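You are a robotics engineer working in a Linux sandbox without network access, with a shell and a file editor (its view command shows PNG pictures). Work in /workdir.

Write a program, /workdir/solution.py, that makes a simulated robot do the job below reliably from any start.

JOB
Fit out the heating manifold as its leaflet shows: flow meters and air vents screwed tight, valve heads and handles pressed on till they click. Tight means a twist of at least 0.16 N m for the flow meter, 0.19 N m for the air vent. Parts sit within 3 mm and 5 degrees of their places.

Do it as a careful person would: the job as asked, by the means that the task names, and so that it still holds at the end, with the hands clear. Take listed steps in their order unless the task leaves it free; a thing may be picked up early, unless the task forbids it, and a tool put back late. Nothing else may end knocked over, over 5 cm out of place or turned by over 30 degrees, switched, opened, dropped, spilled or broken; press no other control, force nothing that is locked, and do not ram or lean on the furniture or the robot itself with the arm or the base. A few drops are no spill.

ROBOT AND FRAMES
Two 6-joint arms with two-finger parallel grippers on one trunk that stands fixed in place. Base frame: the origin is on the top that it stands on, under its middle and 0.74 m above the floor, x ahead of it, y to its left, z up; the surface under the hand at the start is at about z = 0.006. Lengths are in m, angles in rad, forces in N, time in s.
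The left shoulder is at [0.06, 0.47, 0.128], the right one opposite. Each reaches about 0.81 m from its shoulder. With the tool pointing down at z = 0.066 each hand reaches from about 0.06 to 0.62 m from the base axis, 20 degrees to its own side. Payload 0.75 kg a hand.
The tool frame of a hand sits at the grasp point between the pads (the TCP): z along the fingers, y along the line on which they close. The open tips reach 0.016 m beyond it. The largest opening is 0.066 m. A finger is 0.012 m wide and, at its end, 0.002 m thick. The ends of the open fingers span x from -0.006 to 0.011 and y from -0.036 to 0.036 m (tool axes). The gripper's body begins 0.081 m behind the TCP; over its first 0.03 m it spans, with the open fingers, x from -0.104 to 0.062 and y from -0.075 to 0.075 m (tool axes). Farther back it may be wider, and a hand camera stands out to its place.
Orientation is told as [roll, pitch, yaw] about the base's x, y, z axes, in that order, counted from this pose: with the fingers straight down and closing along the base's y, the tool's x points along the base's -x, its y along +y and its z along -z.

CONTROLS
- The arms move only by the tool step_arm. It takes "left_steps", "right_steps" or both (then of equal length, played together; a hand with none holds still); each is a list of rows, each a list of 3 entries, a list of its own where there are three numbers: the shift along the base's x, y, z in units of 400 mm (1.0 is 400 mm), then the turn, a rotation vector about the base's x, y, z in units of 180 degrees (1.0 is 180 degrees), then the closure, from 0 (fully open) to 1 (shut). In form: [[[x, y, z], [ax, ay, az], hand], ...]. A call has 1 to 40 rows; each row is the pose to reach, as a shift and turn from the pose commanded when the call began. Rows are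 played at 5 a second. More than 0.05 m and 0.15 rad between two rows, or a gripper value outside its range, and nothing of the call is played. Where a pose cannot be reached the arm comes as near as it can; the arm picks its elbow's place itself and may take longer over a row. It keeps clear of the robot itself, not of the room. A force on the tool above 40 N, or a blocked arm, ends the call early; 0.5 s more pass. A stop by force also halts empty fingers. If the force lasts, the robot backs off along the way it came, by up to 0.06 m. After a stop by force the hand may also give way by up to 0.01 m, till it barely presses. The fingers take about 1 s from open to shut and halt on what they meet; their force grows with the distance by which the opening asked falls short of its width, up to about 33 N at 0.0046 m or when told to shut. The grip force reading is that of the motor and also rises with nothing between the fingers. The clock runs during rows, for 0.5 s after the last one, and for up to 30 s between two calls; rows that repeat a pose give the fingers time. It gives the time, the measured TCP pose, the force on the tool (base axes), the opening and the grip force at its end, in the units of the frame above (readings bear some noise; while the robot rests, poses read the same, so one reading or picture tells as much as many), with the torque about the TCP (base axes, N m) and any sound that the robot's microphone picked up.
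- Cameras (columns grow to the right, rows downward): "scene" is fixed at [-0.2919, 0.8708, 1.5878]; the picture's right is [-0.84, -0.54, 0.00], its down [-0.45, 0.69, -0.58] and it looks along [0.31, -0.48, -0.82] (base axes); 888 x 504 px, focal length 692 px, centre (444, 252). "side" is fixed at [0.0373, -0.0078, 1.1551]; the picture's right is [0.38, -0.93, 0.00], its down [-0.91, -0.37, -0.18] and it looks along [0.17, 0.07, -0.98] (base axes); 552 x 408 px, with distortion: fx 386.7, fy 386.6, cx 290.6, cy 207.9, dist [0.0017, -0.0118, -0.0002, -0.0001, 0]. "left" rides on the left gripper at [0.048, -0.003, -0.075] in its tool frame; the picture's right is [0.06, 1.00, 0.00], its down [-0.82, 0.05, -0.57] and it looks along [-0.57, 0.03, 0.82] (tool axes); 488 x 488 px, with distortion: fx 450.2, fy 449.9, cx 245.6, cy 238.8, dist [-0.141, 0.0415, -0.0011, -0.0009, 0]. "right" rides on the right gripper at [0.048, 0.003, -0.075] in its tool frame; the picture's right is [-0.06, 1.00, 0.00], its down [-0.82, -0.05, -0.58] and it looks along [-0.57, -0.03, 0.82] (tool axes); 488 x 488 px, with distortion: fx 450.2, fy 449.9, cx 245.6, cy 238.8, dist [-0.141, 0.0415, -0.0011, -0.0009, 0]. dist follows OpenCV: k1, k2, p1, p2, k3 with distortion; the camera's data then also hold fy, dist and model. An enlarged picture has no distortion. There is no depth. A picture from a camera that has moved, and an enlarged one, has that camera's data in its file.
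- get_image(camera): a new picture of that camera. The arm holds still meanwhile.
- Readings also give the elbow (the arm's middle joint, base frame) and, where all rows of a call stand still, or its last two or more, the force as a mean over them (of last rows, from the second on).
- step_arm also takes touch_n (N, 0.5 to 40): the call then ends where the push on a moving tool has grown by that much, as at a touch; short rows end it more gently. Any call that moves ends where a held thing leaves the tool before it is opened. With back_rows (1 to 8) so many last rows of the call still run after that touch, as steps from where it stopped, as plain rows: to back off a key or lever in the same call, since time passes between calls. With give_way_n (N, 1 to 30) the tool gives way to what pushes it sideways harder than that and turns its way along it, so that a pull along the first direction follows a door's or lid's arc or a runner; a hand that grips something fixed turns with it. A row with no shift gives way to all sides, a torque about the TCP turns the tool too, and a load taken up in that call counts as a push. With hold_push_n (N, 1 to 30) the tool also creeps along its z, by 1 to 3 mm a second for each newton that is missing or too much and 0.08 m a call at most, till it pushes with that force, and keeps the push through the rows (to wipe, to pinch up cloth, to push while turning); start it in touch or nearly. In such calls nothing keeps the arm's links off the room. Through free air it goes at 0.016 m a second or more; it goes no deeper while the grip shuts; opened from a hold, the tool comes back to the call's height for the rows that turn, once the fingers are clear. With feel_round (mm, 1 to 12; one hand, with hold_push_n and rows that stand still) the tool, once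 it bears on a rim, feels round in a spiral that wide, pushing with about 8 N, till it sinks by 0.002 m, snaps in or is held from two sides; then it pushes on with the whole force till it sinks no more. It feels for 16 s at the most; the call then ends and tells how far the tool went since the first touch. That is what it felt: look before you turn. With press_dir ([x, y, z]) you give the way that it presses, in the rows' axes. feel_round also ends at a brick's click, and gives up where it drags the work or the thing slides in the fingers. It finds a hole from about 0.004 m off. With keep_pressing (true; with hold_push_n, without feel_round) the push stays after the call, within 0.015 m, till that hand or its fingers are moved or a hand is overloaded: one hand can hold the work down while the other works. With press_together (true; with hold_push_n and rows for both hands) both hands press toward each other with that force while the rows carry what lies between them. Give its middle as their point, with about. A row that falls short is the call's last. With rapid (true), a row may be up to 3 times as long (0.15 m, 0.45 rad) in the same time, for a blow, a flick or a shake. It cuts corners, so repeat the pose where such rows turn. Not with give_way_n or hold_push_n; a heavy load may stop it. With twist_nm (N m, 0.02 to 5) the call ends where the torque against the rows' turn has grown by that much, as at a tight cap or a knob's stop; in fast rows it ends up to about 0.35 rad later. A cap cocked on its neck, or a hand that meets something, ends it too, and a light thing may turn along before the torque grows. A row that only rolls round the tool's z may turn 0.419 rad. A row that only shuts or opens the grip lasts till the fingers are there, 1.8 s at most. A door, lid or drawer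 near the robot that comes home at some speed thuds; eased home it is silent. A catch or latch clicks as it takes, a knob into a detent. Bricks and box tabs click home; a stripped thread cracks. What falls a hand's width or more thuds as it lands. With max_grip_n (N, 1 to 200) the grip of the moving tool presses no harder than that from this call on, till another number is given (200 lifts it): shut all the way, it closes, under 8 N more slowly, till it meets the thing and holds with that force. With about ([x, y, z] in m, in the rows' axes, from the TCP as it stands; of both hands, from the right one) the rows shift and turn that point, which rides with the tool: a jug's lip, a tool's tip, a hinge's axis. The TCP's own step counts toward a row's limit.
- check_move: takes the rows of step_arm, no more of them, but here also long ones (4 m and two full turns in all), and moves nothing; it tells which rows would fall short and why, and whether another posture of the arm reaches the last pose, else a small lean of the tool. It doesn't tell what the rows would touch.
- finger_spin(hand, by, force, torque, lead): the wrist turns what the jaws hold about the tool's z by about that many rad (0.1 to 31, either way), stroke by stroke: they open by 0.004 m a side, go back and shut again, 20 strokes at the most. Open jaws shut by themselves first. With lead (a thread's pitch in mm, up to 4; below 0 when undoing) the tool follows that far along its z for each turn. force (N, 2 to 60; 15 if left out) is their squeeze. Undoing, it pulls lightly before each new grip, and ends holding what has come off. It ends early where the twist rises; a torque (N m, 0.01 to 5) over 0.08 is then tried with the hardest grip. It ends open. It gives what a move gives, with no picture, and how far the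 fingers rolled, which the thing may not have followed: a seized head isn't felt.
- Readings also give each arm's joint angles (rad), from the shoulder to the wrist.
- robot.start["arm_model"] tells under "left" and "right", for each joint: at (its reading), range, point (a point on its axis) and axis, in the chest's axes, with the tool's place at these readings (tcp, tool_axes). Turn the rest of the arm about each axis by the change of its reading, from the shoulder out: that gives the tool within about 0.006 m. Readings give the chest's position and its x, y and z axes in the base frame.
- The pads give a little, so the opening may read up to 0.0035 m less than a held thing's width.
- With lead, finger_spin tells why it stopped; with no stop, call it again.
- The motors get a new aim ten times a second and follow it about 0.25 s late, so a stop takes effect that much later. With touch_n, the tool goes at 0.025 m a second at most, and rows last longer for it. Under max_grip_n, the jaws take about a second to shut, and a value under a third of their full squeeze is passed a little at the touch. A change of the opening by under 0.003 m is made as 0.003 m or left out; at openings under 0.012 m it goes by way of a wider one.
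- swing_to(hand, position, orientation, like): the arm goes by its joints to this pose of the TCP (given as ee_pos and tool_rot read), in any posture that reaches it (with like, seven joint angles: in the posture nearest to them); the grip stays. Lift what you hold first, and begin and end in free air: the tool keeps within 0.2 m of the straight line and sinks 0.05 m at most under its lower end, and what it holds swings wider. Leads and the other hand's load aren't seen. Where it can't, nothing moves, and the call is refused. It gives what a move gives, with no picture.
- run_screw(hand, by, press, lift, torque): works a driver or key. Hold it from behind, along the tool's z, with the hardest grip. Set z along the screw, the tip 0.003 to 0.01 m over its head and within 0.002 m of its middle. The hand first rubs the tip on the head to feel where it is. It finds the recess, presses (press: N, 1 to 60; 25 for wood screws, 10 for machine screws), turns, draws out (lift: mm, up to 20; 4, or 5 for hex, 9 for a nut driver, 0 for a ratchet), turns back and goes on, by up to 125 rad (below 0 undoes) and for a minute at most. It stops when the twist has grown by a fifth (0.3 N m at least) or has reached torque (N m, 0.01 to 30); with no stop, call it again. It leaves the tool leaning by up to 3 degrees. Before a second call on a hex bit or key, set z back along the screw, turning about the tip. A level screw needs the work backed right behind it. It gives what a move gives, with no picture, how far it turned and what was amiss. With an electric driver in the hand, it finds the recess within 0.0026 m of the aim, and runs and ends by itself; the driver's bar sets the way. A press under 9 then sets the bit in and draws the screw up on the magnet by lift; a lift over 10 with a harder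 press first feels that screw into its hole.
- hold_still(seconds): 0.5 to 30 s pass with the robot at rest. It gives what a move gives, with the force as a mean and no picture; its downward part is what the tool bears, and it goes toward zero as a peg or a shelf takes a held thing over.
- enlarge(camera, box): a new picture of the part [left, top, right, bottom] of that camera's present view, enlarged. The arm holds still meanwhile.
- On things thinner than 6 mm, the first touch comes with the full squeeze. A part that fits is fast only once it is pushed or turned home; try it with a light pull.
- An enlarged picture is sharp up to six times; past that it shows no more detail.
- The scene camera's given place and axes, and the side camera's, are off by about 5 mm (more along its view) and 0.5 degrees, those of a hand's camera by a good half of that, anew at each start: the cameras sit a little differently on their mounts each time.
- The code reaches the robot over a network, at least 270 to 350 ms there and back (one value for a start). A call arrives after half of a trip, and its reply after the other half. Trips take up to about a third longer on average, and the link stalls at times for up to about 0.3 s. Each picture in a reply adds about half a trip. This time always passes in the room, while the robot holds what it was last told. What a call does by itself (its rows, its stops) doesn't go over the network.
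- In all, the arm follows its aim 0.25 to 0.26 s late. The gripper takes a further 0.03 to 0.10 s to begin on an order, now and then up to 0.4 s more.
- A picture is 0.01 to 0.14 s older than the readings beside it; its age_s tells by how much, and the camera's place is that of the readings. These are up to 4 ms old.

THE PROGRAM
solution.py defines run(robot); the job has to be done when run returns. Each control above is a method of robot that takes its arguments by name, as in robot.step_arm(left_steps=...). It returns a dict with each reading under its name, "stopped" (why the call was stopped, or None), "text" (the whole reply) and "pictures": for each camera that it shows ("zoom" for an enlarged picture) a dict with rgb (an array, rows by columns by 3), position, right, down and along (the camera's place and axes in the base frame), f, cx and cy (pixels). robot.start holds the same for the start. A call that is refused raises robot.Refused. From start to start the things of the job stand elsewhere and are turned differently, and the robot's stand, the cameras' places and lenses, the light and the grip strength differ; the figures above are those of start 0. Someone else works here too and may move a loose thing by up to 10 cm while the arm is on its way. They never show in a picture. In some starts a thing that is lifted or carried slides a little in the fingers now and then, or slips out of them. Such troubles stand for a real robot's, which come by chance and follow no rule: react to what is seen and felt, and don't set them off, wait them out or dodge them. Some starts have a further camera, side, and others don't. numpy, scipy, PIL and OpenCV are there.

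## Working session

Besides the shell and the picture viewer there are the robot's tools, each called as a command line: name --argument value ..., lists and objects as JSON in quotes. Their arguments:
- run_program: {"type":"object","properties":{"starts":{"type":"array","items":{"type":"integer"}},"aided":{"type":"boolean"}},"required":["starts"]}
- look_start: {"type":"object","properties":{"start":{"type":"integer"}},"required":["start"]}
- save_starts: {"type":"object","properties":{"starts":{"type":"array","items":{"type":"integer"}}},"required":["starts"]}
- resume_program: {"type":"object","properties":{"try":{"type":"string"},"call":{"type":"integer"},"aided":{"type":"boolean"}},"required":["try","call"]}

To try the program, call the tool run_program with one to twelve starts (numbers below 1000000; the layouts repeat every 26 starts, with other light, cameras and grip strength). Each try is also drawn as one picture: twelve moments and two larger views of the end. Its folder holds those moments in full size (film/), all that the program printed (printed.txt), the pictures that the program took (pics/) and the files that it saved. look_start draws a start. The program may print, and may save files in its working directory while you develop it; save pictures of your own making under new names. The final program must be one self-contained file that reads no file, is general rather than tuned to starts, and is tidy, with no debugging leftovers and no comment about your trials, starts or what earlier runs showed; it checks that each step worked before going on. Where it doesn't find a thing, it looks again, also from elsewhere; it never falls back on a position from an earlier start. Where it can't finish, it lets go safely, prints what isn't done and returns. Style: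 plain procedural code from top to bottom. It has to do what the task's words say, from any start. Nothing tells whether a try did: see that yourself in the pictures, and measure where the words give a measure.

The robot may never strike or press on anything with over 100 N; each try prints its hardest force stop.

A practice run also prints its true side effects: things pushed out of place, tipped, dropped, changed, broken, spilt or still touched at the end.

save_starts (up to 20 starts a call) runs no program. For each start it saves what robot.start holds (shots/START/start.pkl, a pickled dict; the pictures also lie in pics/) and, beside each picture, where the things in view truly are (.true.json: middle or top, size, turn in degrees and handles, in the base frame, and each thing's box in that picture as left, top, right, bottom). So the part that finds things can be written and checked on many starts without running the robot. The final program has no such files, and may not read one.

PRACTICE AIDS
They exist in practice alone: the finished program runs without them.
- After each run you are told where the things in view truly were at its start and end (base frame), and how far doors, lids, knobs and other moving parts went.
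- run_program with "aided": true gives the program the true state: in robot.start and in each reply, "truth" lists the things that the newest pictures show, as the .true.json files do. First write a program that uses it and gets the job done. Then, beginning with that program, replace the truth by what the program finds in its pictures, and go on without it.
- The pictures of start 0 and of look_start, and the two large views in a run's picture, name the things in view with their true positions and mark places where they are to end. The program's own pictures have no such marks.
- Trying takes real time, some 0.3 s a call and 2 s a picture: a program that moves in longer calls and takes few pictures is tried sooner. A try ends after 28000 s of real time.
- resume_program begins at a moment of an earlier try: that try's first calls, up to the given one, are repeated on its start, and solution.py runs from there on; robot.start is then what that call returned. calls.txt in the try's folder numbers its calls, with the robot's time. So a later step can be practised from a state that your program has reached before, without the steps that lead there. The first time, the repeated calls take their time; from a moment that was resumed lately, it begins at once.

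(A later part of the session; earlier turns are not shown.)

```bash
cd /workdir && cat src/l_fasten.py src/m_run.py
```

```text
# ---------------------------------------------------------------- fitting parts

# How far above its perch a part is clear of its seat, and how far above it when it stands on the seat's rim.
CLEAR = {"flow meter": 0.018, "air vent": 0.003, "valve head": 0.0105, "red handle": 0.009, "blue handle": 0.009}
RIM = {"flow meter": 0.0025, "air vent": 0.003, "valve head": 0.006, "red handle": 0.008, "blue handle": 0.008}
# For screwed parts: the twist to reach (N m), the height of the fingertips above the part's middle, the width there.
THREADS = {"flow meter": (0.16, -0.003, 0.0266), "air vent": (0.19, 0.008, 0.034)}
THREAD_RUN = 6 * np.pi  # about how far they turn till they are down
# For pressed parts: the height of the top above the part's middle.
TOP = {"valve head": 0.0275, "red handle": 0.005, "blue handle": 0.005}


def perch_of(seat):
    return shift(PERCH[seat.kind] * Z) @ seat.pose


def mark_fast(seat, how):
    seat.state = "fast"
    print(f"One {seat.kind} {how}.")


def mark_empty(seat):
    note('seat is empty')
    seat.state, S.last_seen = "empty", seat.pose[:3, 3]


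def upright_tool(hand, seat):
    """The tool pose, turned as little as may be, that puts the held part on the seat's perch."""
    part = S.arms[hand].held
    pose = tool_now(hand) @ part.grip
    if is_handle(part.kind):
        rot = max(turned_about_axis(part.kind, seat.pose)[:, :3, :3], key=lambda rot: rot[:, 0] @ pose[:3, 0])
    else:
        rot = turn(unit(np.cross(pose[:3, 2], Z)) * angle_between(pose[:3, 2], Z)) @ pose[:3, :3]
    return frame(rot, perch_of(seat)[:3, 3]) @ invert(part.grip)


def rests_on(seat, pose, leeway=0.002):
    """Whether a part in this pose has gone onto or into the seat."""
    off = carry(pose, -0.015 * Z) - carry(perch_of(seat), -0.015 * Z)
    return length(off[:2]) < 0.01 and -0.005 - PERCH[seat.kind] < off[2] < leeway and pose[2, 2] > 0.98


def feel_in(hand):
    """Feel round under a light push till the held part sinks in."""
    play(hand, [S.arms[hand].aim] * 3, hold_push_n=5, feel_round=4, press_dir=(S.manifold[:3, :3] @ -Z).tolist())


def lower_onto(hand, seat):
    """From above the seat, lower the held part till it touches; gives whether the arm can."""
    part, clear, rim = S.arms[hand].held, CLEAR[seat.kind], RIM[seat.kind]
    for height in (clear + 0.012, clear + 0.006):
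        goal, foot = upright_tool(hand, seat), carry(part.grip, -0.02 * Z)
        if rate_puts(hand, part.width, goal[None])[0][0] < 0:
            note('no longer fits')
            return False
        feel_to(hand, shift(height * Z) @ goal, 0.008, 10, 0.005)
        if height > clear + 0.01 and not look_in_hand(hand):
            return False
    settle(hand, shift(height * Z) @ goal, 0.001, 5, foot)
    if clear > rim + 0.005 and feel_to(hand, shift((rim + 0.005) * Z) @ goal, 0.004, 4, 0.005) < 0.006:
        settle(hand, shift((rim + 0.005) * Z) @ goal, 0.001, 5, foot)
    note('above', np.round(off_perch(hand, seat) * 1000, 1))
    checkpoint('above seat')
    feel_to(hand, shift(-0.005 * Z) @ goal, 0.002, 4, rim + 0.009)
    note('touch', np.round(off_perch(hand, seat) * 1000, 1))
    return True


def draw_off(hand, seat):
    """Lift the held part off the seat with a light pull; gives whether it came, else the hand goes back."""
    start = tool_now(hand)
    if feel_to(hand, shift((CLEAR[seat.kind] + 0.02) * Z) @ start, 0.005, 10, 0.008) < CLEAR[seat.kind] + 0.012:
        return True
    note('caught')
    glide(hand, start, 0.005)
    return False


def set_on_seat(hand):
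    """Set the held part on a seat and let go of it; if that fails, it stays in the hand."""
    part, S.heard = S.arms[hand].held, []
    for _ in range(4):
        way = way_to_seat(hand, part.kind, part.grip)
        if not (way and way.merit > 0.6 and travel(hand, way.joints[0]) and look_in_hand(hand)):
            return
        note('to seat', np.round(way.seat.pose[:2, 3], 3), round(way.merit, 2), np.round(way.joints[2], 2))
        if lower_onto(hand, way.seat):
            if look_in_hand(hand) and not rests_on(way.seat, tool_now(hand) @ part.grip):
                feel_in(hand)
                note('felt', np.round(off_perch(hand, way.seat) * 1000, 1))
                look_in_hand(hand)
            pose, clicked = tool_now(hand) @ part.grip, part.kind in TOP and "snap" in S.heard
            if still_held(hand) and (clicked or rests_on(way.seat, pose) or not draw_off(hand, way.seat)):
                note('rests', np.round(off_perch(hand, way.seat) * 1000, 1), np.round(np.degrees(pose[:2, 2]), 1))
                if pose[2, 2] < 0.997 and not clicked:
                    settle(hand, shift(pose[:3, 2] * [-0.025, -0.025, 0]) @ tool_now(hand), 0.001, 3)
                way.seat.state, way.seat.turned = "loose", 0.0
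                if clicked:
                    mark_fast(way.seat, "clicked home")
                let_go(hand)
                return
        if not still_held(hand):
            return


def way_from_above(seat, tips, opening, headings):
    """The hand, tool pose and postures for working on a seat from straight above, leaning only for want of reach."""
    ways = []
    for hand, lean in product(HANDS, (0, 0.04, 0.08, 0.13)):
        side = np.cross(Z, unit((carry(S.arms[hand].base, shoulder(hand)) - tips) * [1, 1, 0]))
        tools = np.array([spin(lean * side, tips) @ pointing(tips + FINGER[0, 0] * Z, heading) for heading in headings])
        hovers = shift(0.04 * Z) @ spin(0.15 * (lean > 0) * side, tips) @ tools
        merits, postures = rate_paths(hand, np.stack([hovers, tools], 1), opening, obstacles(seat), 0.0005)
        ways += [Record(merit=merit - 5 * lean, hand=hand, tool=tool, joints=joints)
                 for merit, tool, joints in zip(merits, tools, postures) if merit > 0]
    return ways


def seen_on_seat(view, seat):
    """The pose in which the view clearly shows the seat's part on or near it, or None."""
    solids, blockers = SHAPES[seat.kind], fixtures(seat)
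    shifts = np.array(list(product(STEPS[9:-9], STEPS[9:-9], STEPS[::3] + 0.009)))
    leaning = np.array([perch_of(seat) @ spin(np.array([x, y, 0]), -0.015 * Z)
                        for x, y in product((0, -0.12, 0.12), repeat=2)])
    fits = [fit_outline([view], solids, start, [0.003] * 3 + [0.06] * 3, CLOSE_REACHES, 0.0015, blockers)
            for start in [perch_of(seat), seat.pose] + likely_poses(view, solids, leaning, shifts, blockers, 7)]
    fit = max(fits, key=lambda fit: fit.share * fit.count ** 0.3)
    note('on seat', round(fit.share, 2), fit.count, np.round((fit.pose - seat.pose)[:3, 3] * 1000, 1), np.round(np.degrees(turn_of(fit.pose @ invert(seat.pose))), 1))
    note(*keep(view, placed(SHAPES[seat.kind], fit.pose), 'seat'))
    return fit.pose if fit.share > 0.5 and fit.count > 80 else None


def come_from_above(seat, way, opening):
    """Bring the hand over the seat; gives the part's pose, or None if the hand is not there or the part is amiss."""
    if not arrive(way.hand, way.joints[0], opening):
        return None
    pose = seen_on_seat(look(way.hand), seat)
    if pose is None or rests_on(seat, pose, 0.008):
        return perch_of(seat) if pose is None else pose
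    note('amiss')
    S.parts.append(Record(kind=seat.kind, pose=pose, sure=True, failures=0))
    seat.state = "empty"
    return None


def go_back_up(way):
    now = joints_now(way.hand)
    follow(way.hand, between(now, np.append(way.joints[0, :5], now[5])), 0.01)


def roll(hand, by):
    """Turn the tool about its own z, clockwise as seen from behind; gives the twist against that."""
    aim, count = S.arms[hand].aim, int(abs(by) / 0.4) + 1
    reply = play(hand, [aim @ spin(angle * Z) for angle in np.linspace(0, by, count + 1)[1:]])
    return -read_pose(hand, reply)[:3, 2] @ reply[hand + "_ft_torque"]


def room_to_roll(hand):
    return 2.6 - SIDE[hand] * joints_now(hand)[5]


def run_down(seat, way, opening):
    """Stroke by stroke, run the part down its thread with a light grip, then tighten it with a firm one."""
    hand, (needed, _, width) = way.hand, THREADS[seat.kind]
    twist, friction, firm = 0.0, None, False
    for _ in range(7):
        set_opening(hand, opening)
        roll(hand, room_to_roll(hand) - 5.2)
        settle(hand, way.tool @ spin(turn_of(invert(way.tool) @ tool_now(hand))[2] * Z), 0.0012, 4)
        set_opening(hand, 0, max_grip_n=200 if firm else 14)
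        if grip_width(hand) < 0.005:
            mark_empty(seat)
        if abs(grip_width(hand) - width) > 0.006:
            return
        while room_to_roll(hand) > 0.3:
            step = np.clip((1.8 * needed - twist) / 0.7, 0.05, 0.4) if firm else 0.8 if friction is None else 2.6
            step = min(step, room_to_roll(hand))
            reading = roll(hand, step)
            friction = min(reading, 0.1) if friction is None else friction
            seat.turned, twist = seat.turned + step, reading - friction
            note('twist', round(seat.turned, 1), round(reading, 3), round(twist, 3), firm, np.round(tool_now(hand)[:3, 3] * 1000, 1), grip_width(hand))
            if twist > 1.6 * needed:
                if seat.turned > 0.6 * THREAD_RUN:
                    mark_fast(seat, f"is tight at {twist:.2f} N m")
                else:  # it binds before it is down
                    roll(hand, -0.4)
                    seat.turned -= 0.4
                return
            if not firm and (twist > 0.07 or seat.turned > 0.8 * THREAD_RUN):
                firm = True
                set_opening(hand, 0, max_grip_n=200)


def screw_tight(seat):
    """Take the part that stands on the seat from above and screw it in."""
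    _, height, width = THREADS[seat.kind]
    opening, tips = width + 0.007, seat.pose[:3, 3] + (height + 0.001) * Z
    ways = way_from_above(seat, tips, opening, CIRCLE)
    way = max(ways, key=lambda way: way.merit - 0.03 * SIDE[way.hand] * way.joints[1, 5], default=None)
    if not way or come_from_above(seat, way, opening + 0.008) is None:
        return
    note('screw', way.hand, round(way.merit, 2), np.round(way.joints[1], 2))
    glide(way.hand, shift(0.012 * Z) @ way.tool, 0.008)
    settle(way.hand, shift(0.012 * Z) @ way.tool, 0.0015, 3)
    glide(way.hand, way.tool, 0.004)
    run_down(seat, way, opening)
    set_opening(way.hand, opening + 0.004, max_grip_n=200)
    go_back_up(way)


def bear_down(hand, seat, lean):
    """Press with the touching fingertips, harder and harder, till it clicks; meanwhile undo the part's lean."""
    def tips_at(joints):
        return (tool_at(hand, joints) @ shift(FINGER[0, 0] * Z))[..., :3, 3]

    # Each joint is aimed past its place by as much as it will yield, so that the tips do not stray sideways.
    joints, touching = joints_now(hand), solve_linkage(hand, S.arms[hand].aim, bend_now(hand))
    yielding = (tips_at(joints) - tips_at(joints + 1e-5 * np.eye(6)))[:, 2] / 1e-5 / STIFFNESS
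    wanted, aside = tips_at(joints) - lean, np.zeros(3)
    for force in (7, 11, 14, 17, 20, 23, 26, 29, 32, 35):
        for _ in range(4):
            aim = shift(S.manifold[:3, :3] @ aside) @ linkage(hand, touching + force * yielding)[0]
            stopped = play(hand, [aim] * 2)["stopped"]
            tips = tips_at(joints_now(hand))
            note('pressed', force, np.round((tips - wanted) * 1000, 1), np.round(aside[:2] * 1000, 1), S.last[hand + "_wrist_force"], S.heard)
            if "snap" in S.heard:
                mark_fast(seat, "clicked home")
            elif tips[2] < seat.pose[2, 3] + TOP[seat.kind] - 0.007:
                mark_empty(seat)
            if stopped or seat.state != "loose":
                return
            miss = (wanted - tips) * [1, 1, 0]
            aside = np.clip(aside + np.clip(0.7 * miss, -0.002, 0.002), -0.016, 0.016)
            if length(miss) < 0.001 or force < 10:
                break


def press_home(seat):
    """Set the fingertips on the top of the part and press it straight down."""
    top = TOP[seat.kind] * Z
    ways = way_from_above(seat, carry(seat.pose, top), 0.01, CIRCLE[::18] if is_handle(seat.kind) else CIRCLE)
    way = max(ways, key=lambda way: way.merit, default=None)
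    pose = way and come_from_above(seat, way, 0.03)
    if pose is None:
        return
    lean = (carry(pose, top) - carry(seat.pose, top)) * [1, 1, 0]
    hand, goal = way.hand, shift(lean) @ way.tool @ shift(-PAD_X * X)
    set_opening(hand, 0.008)
    glide(hand, shift(0.016 * Z) @ goal, 0.008)
    settle(hand, shift(0.016 * Z) @ goal, 0.001, 4, FINGER[0, 0] * Z)
    feel_to(hand, shift(-0.003 * Z) @ goal, 0.003, 3, 0.009)
    note('top', np.round((tool_now(hand) - goal)[:3, 3] * 1000, 1))
    touching = S.arms[hand].aim
    bear_down(hand, seat, lean * (not is_handle(seat.kind)))
    play(hand, list(straight(S.arms[hand].aim, touching, 0.02)[1:]))
    go_back_up(way)
    note('after press', set_opening(hand, 0.03) or seen_on_seat(look(hand), seat) is None)
# ---------------------------------------------------------------- the job

def move_part(parts, direct):
    """Take one of these parts and set it on a seat, or lay it by for a better grip; gives whether there was a way."""
    choice = choose_pick(parts, direct) if parts else None
    if choice:
        part, hand, way = choice
        if pick_up(hand, part, way):
            if look_in_hand(hand) and direct and abs(grip_width(hand) + 0.002 - SITES[part.kind][0][0]) < 0.003:
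                set_on_seat(hand)
            rid_hand(hand)
    return bool(choice)


def hemmed_in(part):
    """Whether the parts that get fitted before this one would leave no good way to take it."""
    rank = list(HOMES).index
    fitted = [seat for seat in S.seats if rank(seat.kind) <= rank(part.kind)]
    waiting = [other for other in S.parts if other is not part and rank(other.kind) >= rank(part.kind)]
    solids = fixtures() + solids_of(fitted + waiting)
    merit = max((way.merit for hand, site in product(HANDS, SITES[part.kind])
                 for way in ways_to_pick(hand, part, site, solids).values()), default=0)
    note('later', part.kind, np.round(part.pose[:3, 3] * 1000), round(merit, 2))
    return merit < 1.2


def clear_ahead():
    """Move the parts that lie in tight places to the free bench, while there is room to reach them."""
    for _ in range(6):
        tight = [part for part in S.parts if length(part.pose[:2, 3] * [1, 0.6]) < 0.16 and hemmed_in(part)]
        if not any(move_part([part], False) for part in tight):
            return
        find_parts()


def next_step(kind):
    """Make a loose part of this kind fast, else bring one nearer to a seat; gives whether there was a way."""
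    for seat in S.seats:
        if seat.state == "loose":
            (screw_tight if kind in THREADS else press_home)(seat)
            note('SEAT', kind, seat.state)
            return True
    find_parts()
    return move_part([part for part in S.parts if part.kind == kind], True)


def fit_all(kind):
    """Put parts of this kind on all of their seats and make each fast; gives whether that worked."""
    seats, fresh_looks = [seat for seat in S.seats if seat.kind == kind], 0
    for _ in range(16 + 6 * len(seats)):
        checkpoint('next')
        if all(seat.state == "fast" for seat in seats) or fresh_looks > 2:
            break
        try:
            for hand in HANDS:
                rid_hand(hand)
            if not next_step(kind):
                note('look afresh')
                S.parts, S.views, fresh_looks = [], [], fresh_looks + 1
        except S.robot.Refused as refusal:
            print("The robot refused a move:", refusal)
            for hand in HANDS:
                relax(hand)
    return all(seat.state == "fast" for seat in seats)


def fit_out():
    """Do the steps in the leaflet's order, each only once the one before it is done."""
    if not get_bearings():
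        print("The manifold could not be made out.")
        return
    notice(S.views)
    find_parts()
    checkpoint('surveyed')
    clear_ahead()
    for kind in HOMES:
        if not fit_all(kind):
            return


def withdraw():
    """Leave both hands empty and clear of the work."""
    for hand in HANDS:
        if S.manifold is not None:
            rid_hand(hand)
            park(hand)


def run(robot):
    wake(robot)
    for stage in (fit_out, withdraw):
        try:
            stage()
        except robot.Refused as refusal:
            print("The robot refused a move:", refusal)
    for seat in S.seats:
        if seat.state != "fast":
            print(f"Not done: one {seat.kind} is {'not fitted' if seat.state == 'empty' else 'still loose'}.")
```

```bash
cd /workdir && cat src/j_grips.py src/k_hold.py
```

```text
# ---------------------------------------------------------------- choosing grips

# The places where a part is gripped: its width there, how far above its middle that is, and the turn about its z
# from its x to the line on which the fingers close. The first is the one by which it is set on its seat.
HANDLE_SITES = [(0.016, -0.002, np.pi / 2), (0.056, 0.005, 0)]
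SITES = {"flow meter": [(0.0266, -0.002, 0)], "air vent": [(0.032, 0.004, 0)], "valve head": [(0.04, 0.006, 0)],
         "red handle": HANDLE_SITES, "blue handle": HANDLE_SITES}
# By how much a part stands above its home before it is screwed or pressed.
PERCH = {"flow meter": 0.006, "air vent": 0.006, "valve head": 0.004, "red handle": 0.002, "blue handle": 0.002}
CIRCLE = np.arange(36) * np.pi / 18
SLANTS = np.radians(np.arange(0, 151, 7.5))
GOOD_PLAN = 2.6


def opening_for(width, spare=0.016):
    return min(width + spare, OPEN)


def grip_pose(site, slant, flip, x=PAD_X, z=0.0):
    """The tool in the part's frame: slanted away from its top, holding the site at x, z of the pads."""
    return (frame(about(2, site[2]), site[1] * Z) @ frame(about(0, slant) @ DOWN @ about(2, (flip - 0.5) * np.pi))
            @ shift((-x, 0, -z)))


def turned_about_axis(kind, pose):
    """The poses in which the part looks the same."""
    if is_handle(kind):
        return pose @ frame(about(2, np.array([0, np.pi])))
    return axis_frame(pose[:3, 2], pose[:3, 3]) @ frame(about(2, CIRCLE))


def rate_paths(hand, paths, opening, solids, least=0.002):
    """For short paths of tool poses: how well the arm can follow each (below 0: not at all), and its joints."""
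    merits, postures = np.full(len(paths), -1.0), np.zeros((*paths.shape[:2], 6))
    for bend in (1, -1):
        joints = joints_for(hand, paths, bend)
        able = np.nonzero(reachable(joints).all(1) & (np.abs(np.diff(joints, axis=1)).max((1, 2)) < 0.6))[0]
        if len(able):
            joints = joints[able]
            gaps = clearance(hand, joints.reshape(-1, 6), opening, solids, table=0.008, far=0.01)
            gaps = gaps.reshape(len(able), -1).min(1)
            room = np.minimum(joints - JOINT_LOW, JOINT_HIGH - joints).min(1) / JOINT_ROOM
            merit = (np.where(gaps > least, 1 + 100 * gaps, -9) - 0.04 * np.abs(joints[:, 0, 3])
                     - np.maximum(0.6 - np.abs(joints[..., 4]).min(1), 0) - 0.4 * np.maximum(1 - room.min(1), 0))
            for pose in S.arms[hand].barred:
                merit -= 0.7 * (np.abs((paths[able] - pose) * [0.1, 0.1, 0.1, 1]).max((2, 3)).min(1) < 0.025)
            better = merit > merits[able]
            merits[able[better]], postures[able[better]] = merit[better], joints[better]
    return merits, postures


def pad_point(site, tool, ground):
    """Where on the pads (x, z) a part on the ground has to be held for the fingertips to keep off the ground."""
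    tips = np.array([(x, side * opening_for(site[0]) / 2, FINGER[0, 0]) for x in FINGER[0, 1:3] for side in (-1, 1)])
    toward = unit(np.array([-0.7 * tool[2, 0], 0, 1 - 0.7 * tool[2, 2]]))
    depth = max((ground + 0.003 - carry(tool, tips)[:, 2].min()) / -(tool[2, :3] @ toward), 0.002)
    return tuple(np.round(PAD_X * X + np.ceil(depth / 0.002 - 0.3) * 0.002 * toward, 3)[[0, 2]])


def approaches(tools):
    return np.stack([tools @ shift(-back * Z) for back in (0.055, 0.025, 0)], 1)


def ways_to_pick(hand, part, site, solids):
    """For each grip (site, slant, flip, x, z) that can be taken on the part, the best way to take it."""
    ground, twins, styles, tools = ground_under(part.pose[:3, 3]), turned_about_axis(part.kind, part.pose), [], []
    for slant, flip in product(SLANTS, (0, 1)):
        for tool in twins @ grip_pose(site, slant, flip):
            if tool[2, 2] < -0.45 and abs(tool[2, 1]) < 0.4:
                x, z = pad_point(site, tool, ground)
                if z < 0.0135:
                    styles.append((site, slant, flip, x, z))
                    tools.append(tool @ shift((PAD_X - x, 0, -z)))
    if not tools:
        return {}
    tools, depths = np.array(tools), np.array([style[4] for style in styles])
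    width, opening = site[0], opening_for(site[0])
    merits, postures = rate_paths(hand, approaches(tools), opening, solids)
    merits = np.where(merits > 0, np.maximum(merits - 0.8 * np.abs(tools[:, 2, 1]) - 15 * depths, 0.01), -1)
    ranked = {styles[i][:3]: i for i in np.argsort(merits) if merits[i] > 0}
    return {styles[i]: Record(merit=merits[i], joints=postures[i], tool=tools[i], opening=opening, width=width)
            for i in ranked.values()}


def pinches(part):
    """All tool poses from which the fingertips would get some hold of the part: pose, opening, width and worth."""
    middle, floor = part.pose[:3, 3], ground_under(part.pose[:3, 3]) + 0.003
    cloud, found = surface_of(placed(SHAPES[part.kind], part.pose)) - middle, []
    places = np.array(list(product(np.arange(-0.024, 0.025, 0.002), np.arange(-0.016, 0.015, 0.003))))
    for heading, lean in product(CIRCLE[:18], (0, -0.12, 0.12, -0.3, 0.3, -0.55, 0.55, -0.8, 0.8, -1, 1)):
        rot = pointing(middle, heading, lean)[:3, :3]
        local = cloud @ rot
        x, beyond = np.abs(local[:, 0] - places[:, :1]), local[:, 2] - places[:, 1:]
        inset = np.minimum(-beyond, 0.005 - 0.27 * beyond - x)
        sides = [[np.where(inset > least, side * local[:, 1], -1) for least in (-0.002, 0, 0.003)] for side in (-1, 1)]
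        (left, right), touches = np.array(sides).max(-1), np.array(sides)[:, 2].argmax(-1)
        width, span = left[1] + right[1], left[0] + right[0]
        skew = length((local[touches[0]] - local[touches[1]])[:, ::2]) / np.maximum(width, 0.001)
        worth = (-150 * (width - left[2] - right[2]) - 0.5 * np.maximum(skew - 0.25, 0) - 15 * np.abs(places[:, 0])
                 - 0.4 * abs(lean) - 10 * np.maximum(0.004 - places[:, 1], 0))
        tips = middle + np.column_stack([places[:, 0], (right[0] - left[0]) / 2, places[:, 1]]) @ rot.T
        usable = (worth > -0.8) & (width > 0.005) & (span < 0.06) & (tips[:, 2] - 0.007 * abs(lean) > floor)
        for i in np.nonzero(usable)[0]:
            for flip in (0, np.pi):
                tool = frame(rot @ about(2, flip), tips[i]) @ shift((-PAD_X, 0, -FINGER[0, 0]))
                found.append((tool, min(np.ceil(span[i] / 0.004 + 1.5) * 0.004, OPEN), width[i], worth[i]))
    return found


def way_to_pinch(part):
    """For a part that allows no side grip: the hand and the best way to get any hold of it, or None."""
    found, solids, ways = pinches(part), obstacles(part), []
    for hand, opening in product(HANDS, {pinch[1] for pinch in found}):
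        tools, _, widths, worths = map(np.array, zip(*[pinch for pinch in found if pinch[1] == opening]))
        merits, postures = rate_paths(hand, approaches(tools), opening, solids, 0.0005)
        variety = 0.25 * min(part.failures, 2) * np.random.default_rng(part.failures).random(len(tools))
        merits = np.where(merits > 0, 1 + merits + worths + variety, -1)
        best = merits.argmax()
        ways.append((hand, Record(merit=merits[best], joints=postures[best], tool=tools[best], opening=opening,
                                  width=widths[best])))
    return max((way for way in ways if way[1].merit > 0), key=lambda way: way[1].merit, default=None)


def rate_puts(hand, width, tools):
    """For each tool pose: how well a held part can be lowered to it and left there, and the joints on the way."""
    paths = np.stack([shift(0.045 * Z) @ tools, shift(0.02 * Z) @ tools, tools, tools @ shift(-0.04 * Z)], 1)
    return rate_paths(hand, paths, opening_for(width, 0.01), obstacles())


def next_seats(kind):
    """The empty seats that leave no gap between fitted parts, where the fingers would lack room."""
    row = [seat for seat in S.seats if seat.kind == kind]
    filled = {i for i, seat in enumerate(row) if seat.state != "empty"}
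    return [seat for i, seat in enumerate(row) if i not in filled and (not filled or {i - 1, i + 1} & filled)]


def way_to_seat(hand, kind, grip):
    """The best way to set a part (grip: its pose in the tool frame) on one of the next seats, or None."""
    if grip[2, 2] > 0.05 or (abs(grip[1, 1]) < 0.97 if is_handle(kind) else abs(grip[1, 2]) > 0.2):
        return None
    seats, poses = zip(*[(seat, pose) for seat in next_seats(kind) for pose in turned_about_axis(kind, seat.pose)])
    tools = shift(PERCH[kind] * Z) @ np.array(poses) @ invert(grip)
    merits, postures = rate_puts(hand, SITES[kind][0][0], tools)
    best = merits.argmax()
    merit = merits[best] - 0.6 * max(grip[2, 2] + 0.6, 0)
    return Record(merit=merit, joints=postures[best], tool=tools[best], seat=seats[best]) if merits[best] > 0 else None


def seat_merit(hand, kind, style):
    """How well a grip serves to set the part on a seat; remembered until the seats change."""
    key = (hand, kind, style, tuple(seat.state == "empty" for seat in S.seats))
    if key not in S.known_merits:
        way = way_to_seat(hand, kind, invert(grip_pose(*style)))
        S.known_merits[key] = way.merit if way else -9
    return S.known_merits[key]


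def onward_merits(poses, site, slants, gain):
    """How well a part is taken from each pose on the bench; gain(hand, style) tells what a grip is good for."""
    best = np.zeros(len(poses))
    for hand, slant, flip in product(HANDS, slants, (0, 1)):
        style = (site, slant, flip, *pad_point(site, poses[0] @ grip_pose(site, slant, flip), 0))
        if style[4] < 0.0135 and gain(hand, style) > 0:
            merits = rate_paths(hand, approaches(poses @ grip_pose(*style)), opening_for(site[0]), obstacles())[0]
            best = np.maximum(best, (merits > 0) * (merits + gain(hand, style)))
    best = best.reshape(-1, 12)
    return (0.8 * best + 0.1 * np.roll(best, 1, 1) + 0.1 * np.roll(best, -1, 1)).ravel()


def free_spots(kind):
    """Places spread over the bench where there is room for the part to lie."""
    spots = np.array(list(product(np.arange(-0.26, 0.13, 0.02), np.arange(-0.4, 0.45, 0.02), [LYING_HEIGHT[kind]])))
    size = length(part_balls(kind, np.eye(4))[:, :3]).max()
    room = np.min([distance_to(s, spots) for s in obstacles() + S.blocked], 0) - size
    worth, chosen = np.minimum(room, 0.025) - 0.05 * length(spots - [-0.14, 0, 0]), []
    for i in np.argsort(-worth):
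        if room[i] > 0.008 and all(length(spots[i] - other) > 0.035 for other in chosen):
            chosen.append(spots[i])
    return np.array(chosen[:70])


def lay_bys(kind):
    """Poses in which a part may be left on the free bench, and how well it goes on to a seat from each."""
    def seating(hand, style):
        return seat_merit(hand, kind, style)

    lying = np.array([frame(about(2, yaw) @ about(0, -np.pi / 2), spot)
                      for spot in free_spots(kind) for yaw in CIRCLE[::3]])
    if not is_handle(kind):
        return lying, onward_merits(lying, SITES[kind][0], SLANTS[5:12:2], seating)
    # A handle can be had by its flat sides only once it stands, and stood up only from a steep grip on its wing tips.
    standing = shift((0.013 - LYING_HEIGHT[kind]) * Z) @ lying @ spin(np.pi / 2 * X)
    merits = np.append(onward_merits(lying, HANDLE_SITES[1], SLANTS[5:7], lambda *_: 0.5),
                       onward_merits(standing, HANDLE_SITES[0], SLANTS[:3], seating))
    return np.concatenate([lying, standing]), merits


def way_to_lay_by(hand, kind, grip, width, places):
    """The best way to leave a held part on the bench so that it can be taken anew, or None."""
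    poses, onward = places
    twins = turned_about_axis(kind, grip)
    tools = poses @ invert(twins[twins[:, 2, 1].argmax()])
    merits, postures = rate_puts(hand, width, tools)
    handy = 0.3 * (poses[:, 0, 3] <= 0) - 0.5 * length(tools[:, :3, 3])
    merits = np.where(merits > 0, merits + onward + handy, -1)
    best = merits.argmax()
    way = Record(merit=merits[best], joints=postures[best], tool=tools[best], pose=poses[best])
    return way if way.merit > 0 else None


def way_to_set_down(hand):
    """For a held part that cannot be laid flat: the way to set it on the bench as low as may be, or None."""
    part, cloud, tools = S.arms[hand].held, load_balls(hand)[:, :3], []
    for spot, heading, tilt in product(free_spots(part.kind), CIRCLE[::4], (-0.8, -0.4, 0, 0.4, 0.8)):
        tool = pointing(np.zeros(3), heading, tilt)
        over_spot = (spot - carry(tool, part.grip[:3, 3])) * [1, 1, 0]
        tools.append(shift(over_spot - carry(tool, cloud)[:, 2].min() * Z) @ tool)
    merits, postures = rate_puts(hand, part.width, np.array(tools))
    best = np.where(merits > 0, merits + 4 - 60 * (np.array(tools) @ part.grip)[:, 2, 3], -9).argmax()
    return Record(joints=postures[best], tool=tools[best]) if merits[best] > 0 else None


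def choose_pick(parts, direct):
    """Which of these parts (all of one kind) to take next, the hand and the way, or None.

    Best is a grip that also serves to set the part on a seat (if direct); else one with which it can be laid by.
    """
    kind = parts[0].kind
    picks = [(part, hand, style, way) for part, hand, site in product(parts, HANDS, SITES[kind])
             for style, way in ways_to_pick(hand, part, site, obstacles(part)).items()]
    ease = np.array([way.merit - 0.3 * part.failures for part, _, _, way in picks])
    if not picks or ease.max() < 0.5:
        for part in sorted(parts, key=lambda part: part.failures):
            pinch = way_to_pinch(part)
            if pinch:
                note('pinch', kind, np.round(part.pose[:3, 3] * 1000), pinch[0], round(pinch[1].merit, 2), np.round(pinch[1].tool[:3, 3] * 1000), np.round(pinch[1].tool[:3, 1:3].T.ravel(), 2), round(pinch[1].width, 3), round(pinch[1].opening, 3))
                return (part, *pinch)
    if not picks:
        return None
    merits = ease + [seat_merit(hand, kind, style) if direct else -9 for _, hand, style, _ in picks]
    if merits.max() < GOOD_PLAN:
        places = lay_bys(kind)
        for i in np.argsort(-ease)[:40]:
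            _, hand, style, way = picks[i]
            detour = way_to_lay_by(hand, kind, invert(grip_pose(*style)), way.width, places)
            if detour:
                merits[i] = max(merits[i], ease[i] + detour.merit - 5.2)
    part, hand, style, way = picks[merits.argmax()]
    note('choose', kind, np.round(part.pose[:3, 3] * 1000), np.round(part.pose[:3, 2], 2), hand, style[0][0], np.round(style[1:], 3), 'pick', round(way.merit, 2), 'seat', round(seat_merit(hand, kind, style), 2), 'total', round(max(merits), 2), len(picks))
    return part, hand, way


# ---------------------------------------------------------------- taking and carrying parts

def find_in_hand(view, kind, grip, opening):
    """The fit of a held part that may have slid between the pads or pivoted on them; its pose is in the tool frame."""
    def merit(fit):
        moved = invert(view.tool @ grip) @ fit.pose
        return fit.share * fit.count ** 0.3 / (1 + 14 * length(moved[:3, 3]) + 0.15 * length(turn_of(moved)))

    view, axes = Record(**{**vars(view), "free": view.whole}), view.tool[:3, :3]
    fingers = [box((-0.012, 0.014), sorted(side * (opening / 2 + np.array([0.002, 0.03]))), (-0.05, 0.016))
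               for side in (-1, 1)]
    blockers = placed(fingers, view.tool) + fixtures()
    swung = view.tool @ shift(grip[:3, 3]) @ frame(about(1, np.linspace(-0.6, 0.6, 21))) @ frame(grip[:3, :3])
    starts = likely_poses(view, SHAPES[kind], swung, np.array(list(product(STEPS, [0], STEPS))) @ axes.T, blockers, 7)
    doubt = (0.003, 0.0007, 0.003, 0.015, 0.1, 0.015)
    fit = max((fit_outline([view], SHAPES[kind], start, doubt, CLOSE_REACHES, 0.0012, blockers, axes)
               for start in [view.tool @ grip] + starts), key=merit)
    fit.pose = invert(view.tool) @ fit.pose
    return fit


def still_held(hand):
    """Whether the fingers hold something; if they have lost their part, it is looked for."""
    if grip_width(hand) > 0.004:
        return True
    note('lost', S.heard[-1:])
    if S.arms[hand].held:
        print(f"The {S.arms[hand].held.kind} slipped out of the fingers; looking for it.")
        S.arms[hand].held, S.last_seen = None, tool_now(hand)[:3, 3]
    return False


def look_in_hand(hand):
    """See how the part sits in the fingers; gives whether it was made out or is merely hidden."""
    part, view = S.arms[hand].held, look(hand)
    if not still_held(hand):
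        return False
    fit = find_in_hand(view, part.kind, part.grip, grip_width(hand))
    note('in hand', round(fit.share, 2), fit.count, 'd', np.round((fit.pose - part.grip)[:3, 3] * 1000, 1), np.round(np.degrees(np.cross(part.grip[:3, 2], fit.pose[:3, 2])), 1), 'at', np.round((view.tool @ fit.pose)[:3, 3] * 1000, 1), np.round(np.degrees((view.tool @ fit.pose)[:2, 2]), 1))
    note(*keep(view, placed(SHAPES[part.kind], view.tool @ fit.pose), 'held'))
    made_out = fit.count > 60 and fit.share > min(0.3 + 15 * length((fit.pose - part.grip)[:3, 3]), 0.45)
    if made_out:
        part.grip = fit.pose
    return made_out or fit.count <= 60


def check_place(view, part):
    """Fit the part anew in a close view; gives whether it and its neighbours lie as they were thought to."""
    weigh_tints(view)
    old, count = part.pose, len(S.parts)
    fit = refit_part(part.kind, old, [view])
    note('close', round(fit.share, 2), fit.count, round(fit.odds, 2), round(fit.area, 1), np.round((fit.pose - old)[:3, 3] * 1000, 1), np.round(np.degrees(turn_of(fit.pose @ invert(old))), 1))
    note(*keep(view, placed(SHAPES[part.kind], fit.pose), 'close'))
    S.views, S.last_seen, part.pose = [view], old[:3, 3], fit.pose
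    there = fit.share > (0.35 if fit.odds > 0.3 or fit.area < 2 else 0.6)
    still = length((fit.pose - old)[:3, 3]) < 0.008 and length(turn_of(fit.pose @ invert(old))) < 0.15
    part.sure = still or fit.sure
    if not there:
        strike_off(part)
    notice([view])
    return there and still and len(S.parts) == count


def pick_up(hand, part, way):
    """Take the part; gives whether it is in the hand."""
    arm, old = S.arms[hand], part.pose
    part.failures += 1
    if not (arrive(hand, way.joints[0], way.opening) and check_place(look(hand), part)):
        return False
    goal = part.pose @ invert(old) @ way.tool
    near = goal @ shift(-0.012 * Z)
    if feel_to(hand, near, 0.01, 10, 0.004) < 0.008:
        settle(hand, near, 0.0012, 4)
        feel_to(hand, goal, 0.004, 8, 0.003)
    miss = (invert(goal) @ tool_now(hand))[:3, 3]
    note('at grasp', np.round(miss * 1000, 1))
    if miss[2] > -0.006:
        set_opening(hand, 0, max_grip_n=200)
    if miss[2] > -0.006 and grip_width(hand) > 0.004:
        part.grip, part.width = invert(tool_now(hand)) @ part.pose, way.width
        part.grip[1, 3] = (invert(goal) @ part.pose)[1, 3]
        strike_off(part)
        arm.held, S.views = part, []
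        if lift_out(hand):
            return still_held(hand)
        arm.held = None
        S.parts.append(part)
    set_opening(hand, way.opening)
    glide(hand, goal @ shift(-0.055 * Z), 0.01)
    return False


def let_go(hand):
    """Open the fingers and back them away from the part."""
    set_opening(hand, opening_for(grip_width(hand), 0.012))
    S.arms[hand].held = None
    glide(hand, tool_now(hand) @ shift(-0.04 * Z), 0.01)


def set_down(hand, goal):
    """Lower the held part till it touches the bench, which should be with the tool at goal."""
    if feel_to(hand, shift(0.012 * Z) @ goal, 0.008, 5, 0.006) < 0.006:
        settle(hand, shift(0.008 * Z) @ goal, 0.002, 2)
        feel_to(hand, shift(-0.003 * Z) @ goal, 0.003, 3, 0.006)
    S.last_seen = (tool_now(hand) @ S.arms[hand].held.grip)[:3, 3]


def lay_by(hand):
    """Leave the held part on the free bench so that it can be taken anew."""
    part = S.arms[hand].held
    way = way_to_lay_by(hand, part.kind, part.grip, part.width, lay_bys(part.kind))
    if not (way and travel(hand, way.joints[0])):
        return
    note('lay by', np.round(way.pose[:3, 3] * 1000), np.round(way.pose[:3, 2], 2), round(way.merit, 2))
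    look_in_hand(hand)
    if still_held(hand):
        goal = min(way.pose @ invert(turned_about_axis(part.kind, part.grip)),
                   key=lambda tool: length(turn_of(tool @ invert(way.tool))))
        if length(turn_of(goal @ invert(way.tool))) > 0.25:
            note('lay by anew')
            return
        set_down(hand, goal)
        pose = tool_now(hand) @ invert(goal) @ way.pose
        if pose[2, 3] > way.pose[2, 3] + 0.01:
            note('spot is blocked')
            S.blocked.append(rod(way.pose[:3, 3], pose[:3, 3], 0.05))
            glide(hand, shift(0.05 * Z) @ tool_now(hand), 0.01)
            return
        note('laid', np.round((pose - way.pose)[:3, 3] * 1000, 1))
        yaw = turn_of(pose @ invert(way.pose))[2]
        part.pose = frame(about(2, yaw) @ way.pose[:3, :3], (*pose[:2, 3], way.pose[2, 3]))
        part.failures = 0
        S.parts.append(part)
        let_go(hand)


def rid_hand(hand):
    """Free the hand of its part: lay it by, else set it down any way up, else lower it where it is."""
    arm = S.arms[hand]
    for _ in range(3):
        if arm.held and still_held(hand):
            lay_by(hand)
    if arm.held and still_held(hand):
        way = way_to_set_down(hand)
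        note('set down', way and np.round(way.tool[:3, 3] * 1000))
        if way and travel(hand, way.joints[0]):
            set_down(hand, way.tool)
        else:
            tool = tool_now(hand)
            set_down(hand, shift(-carry(tool, load_balls(hand)[:, :3])[:, 2].min() * Z) @ tool)
        let_go(hand)
```

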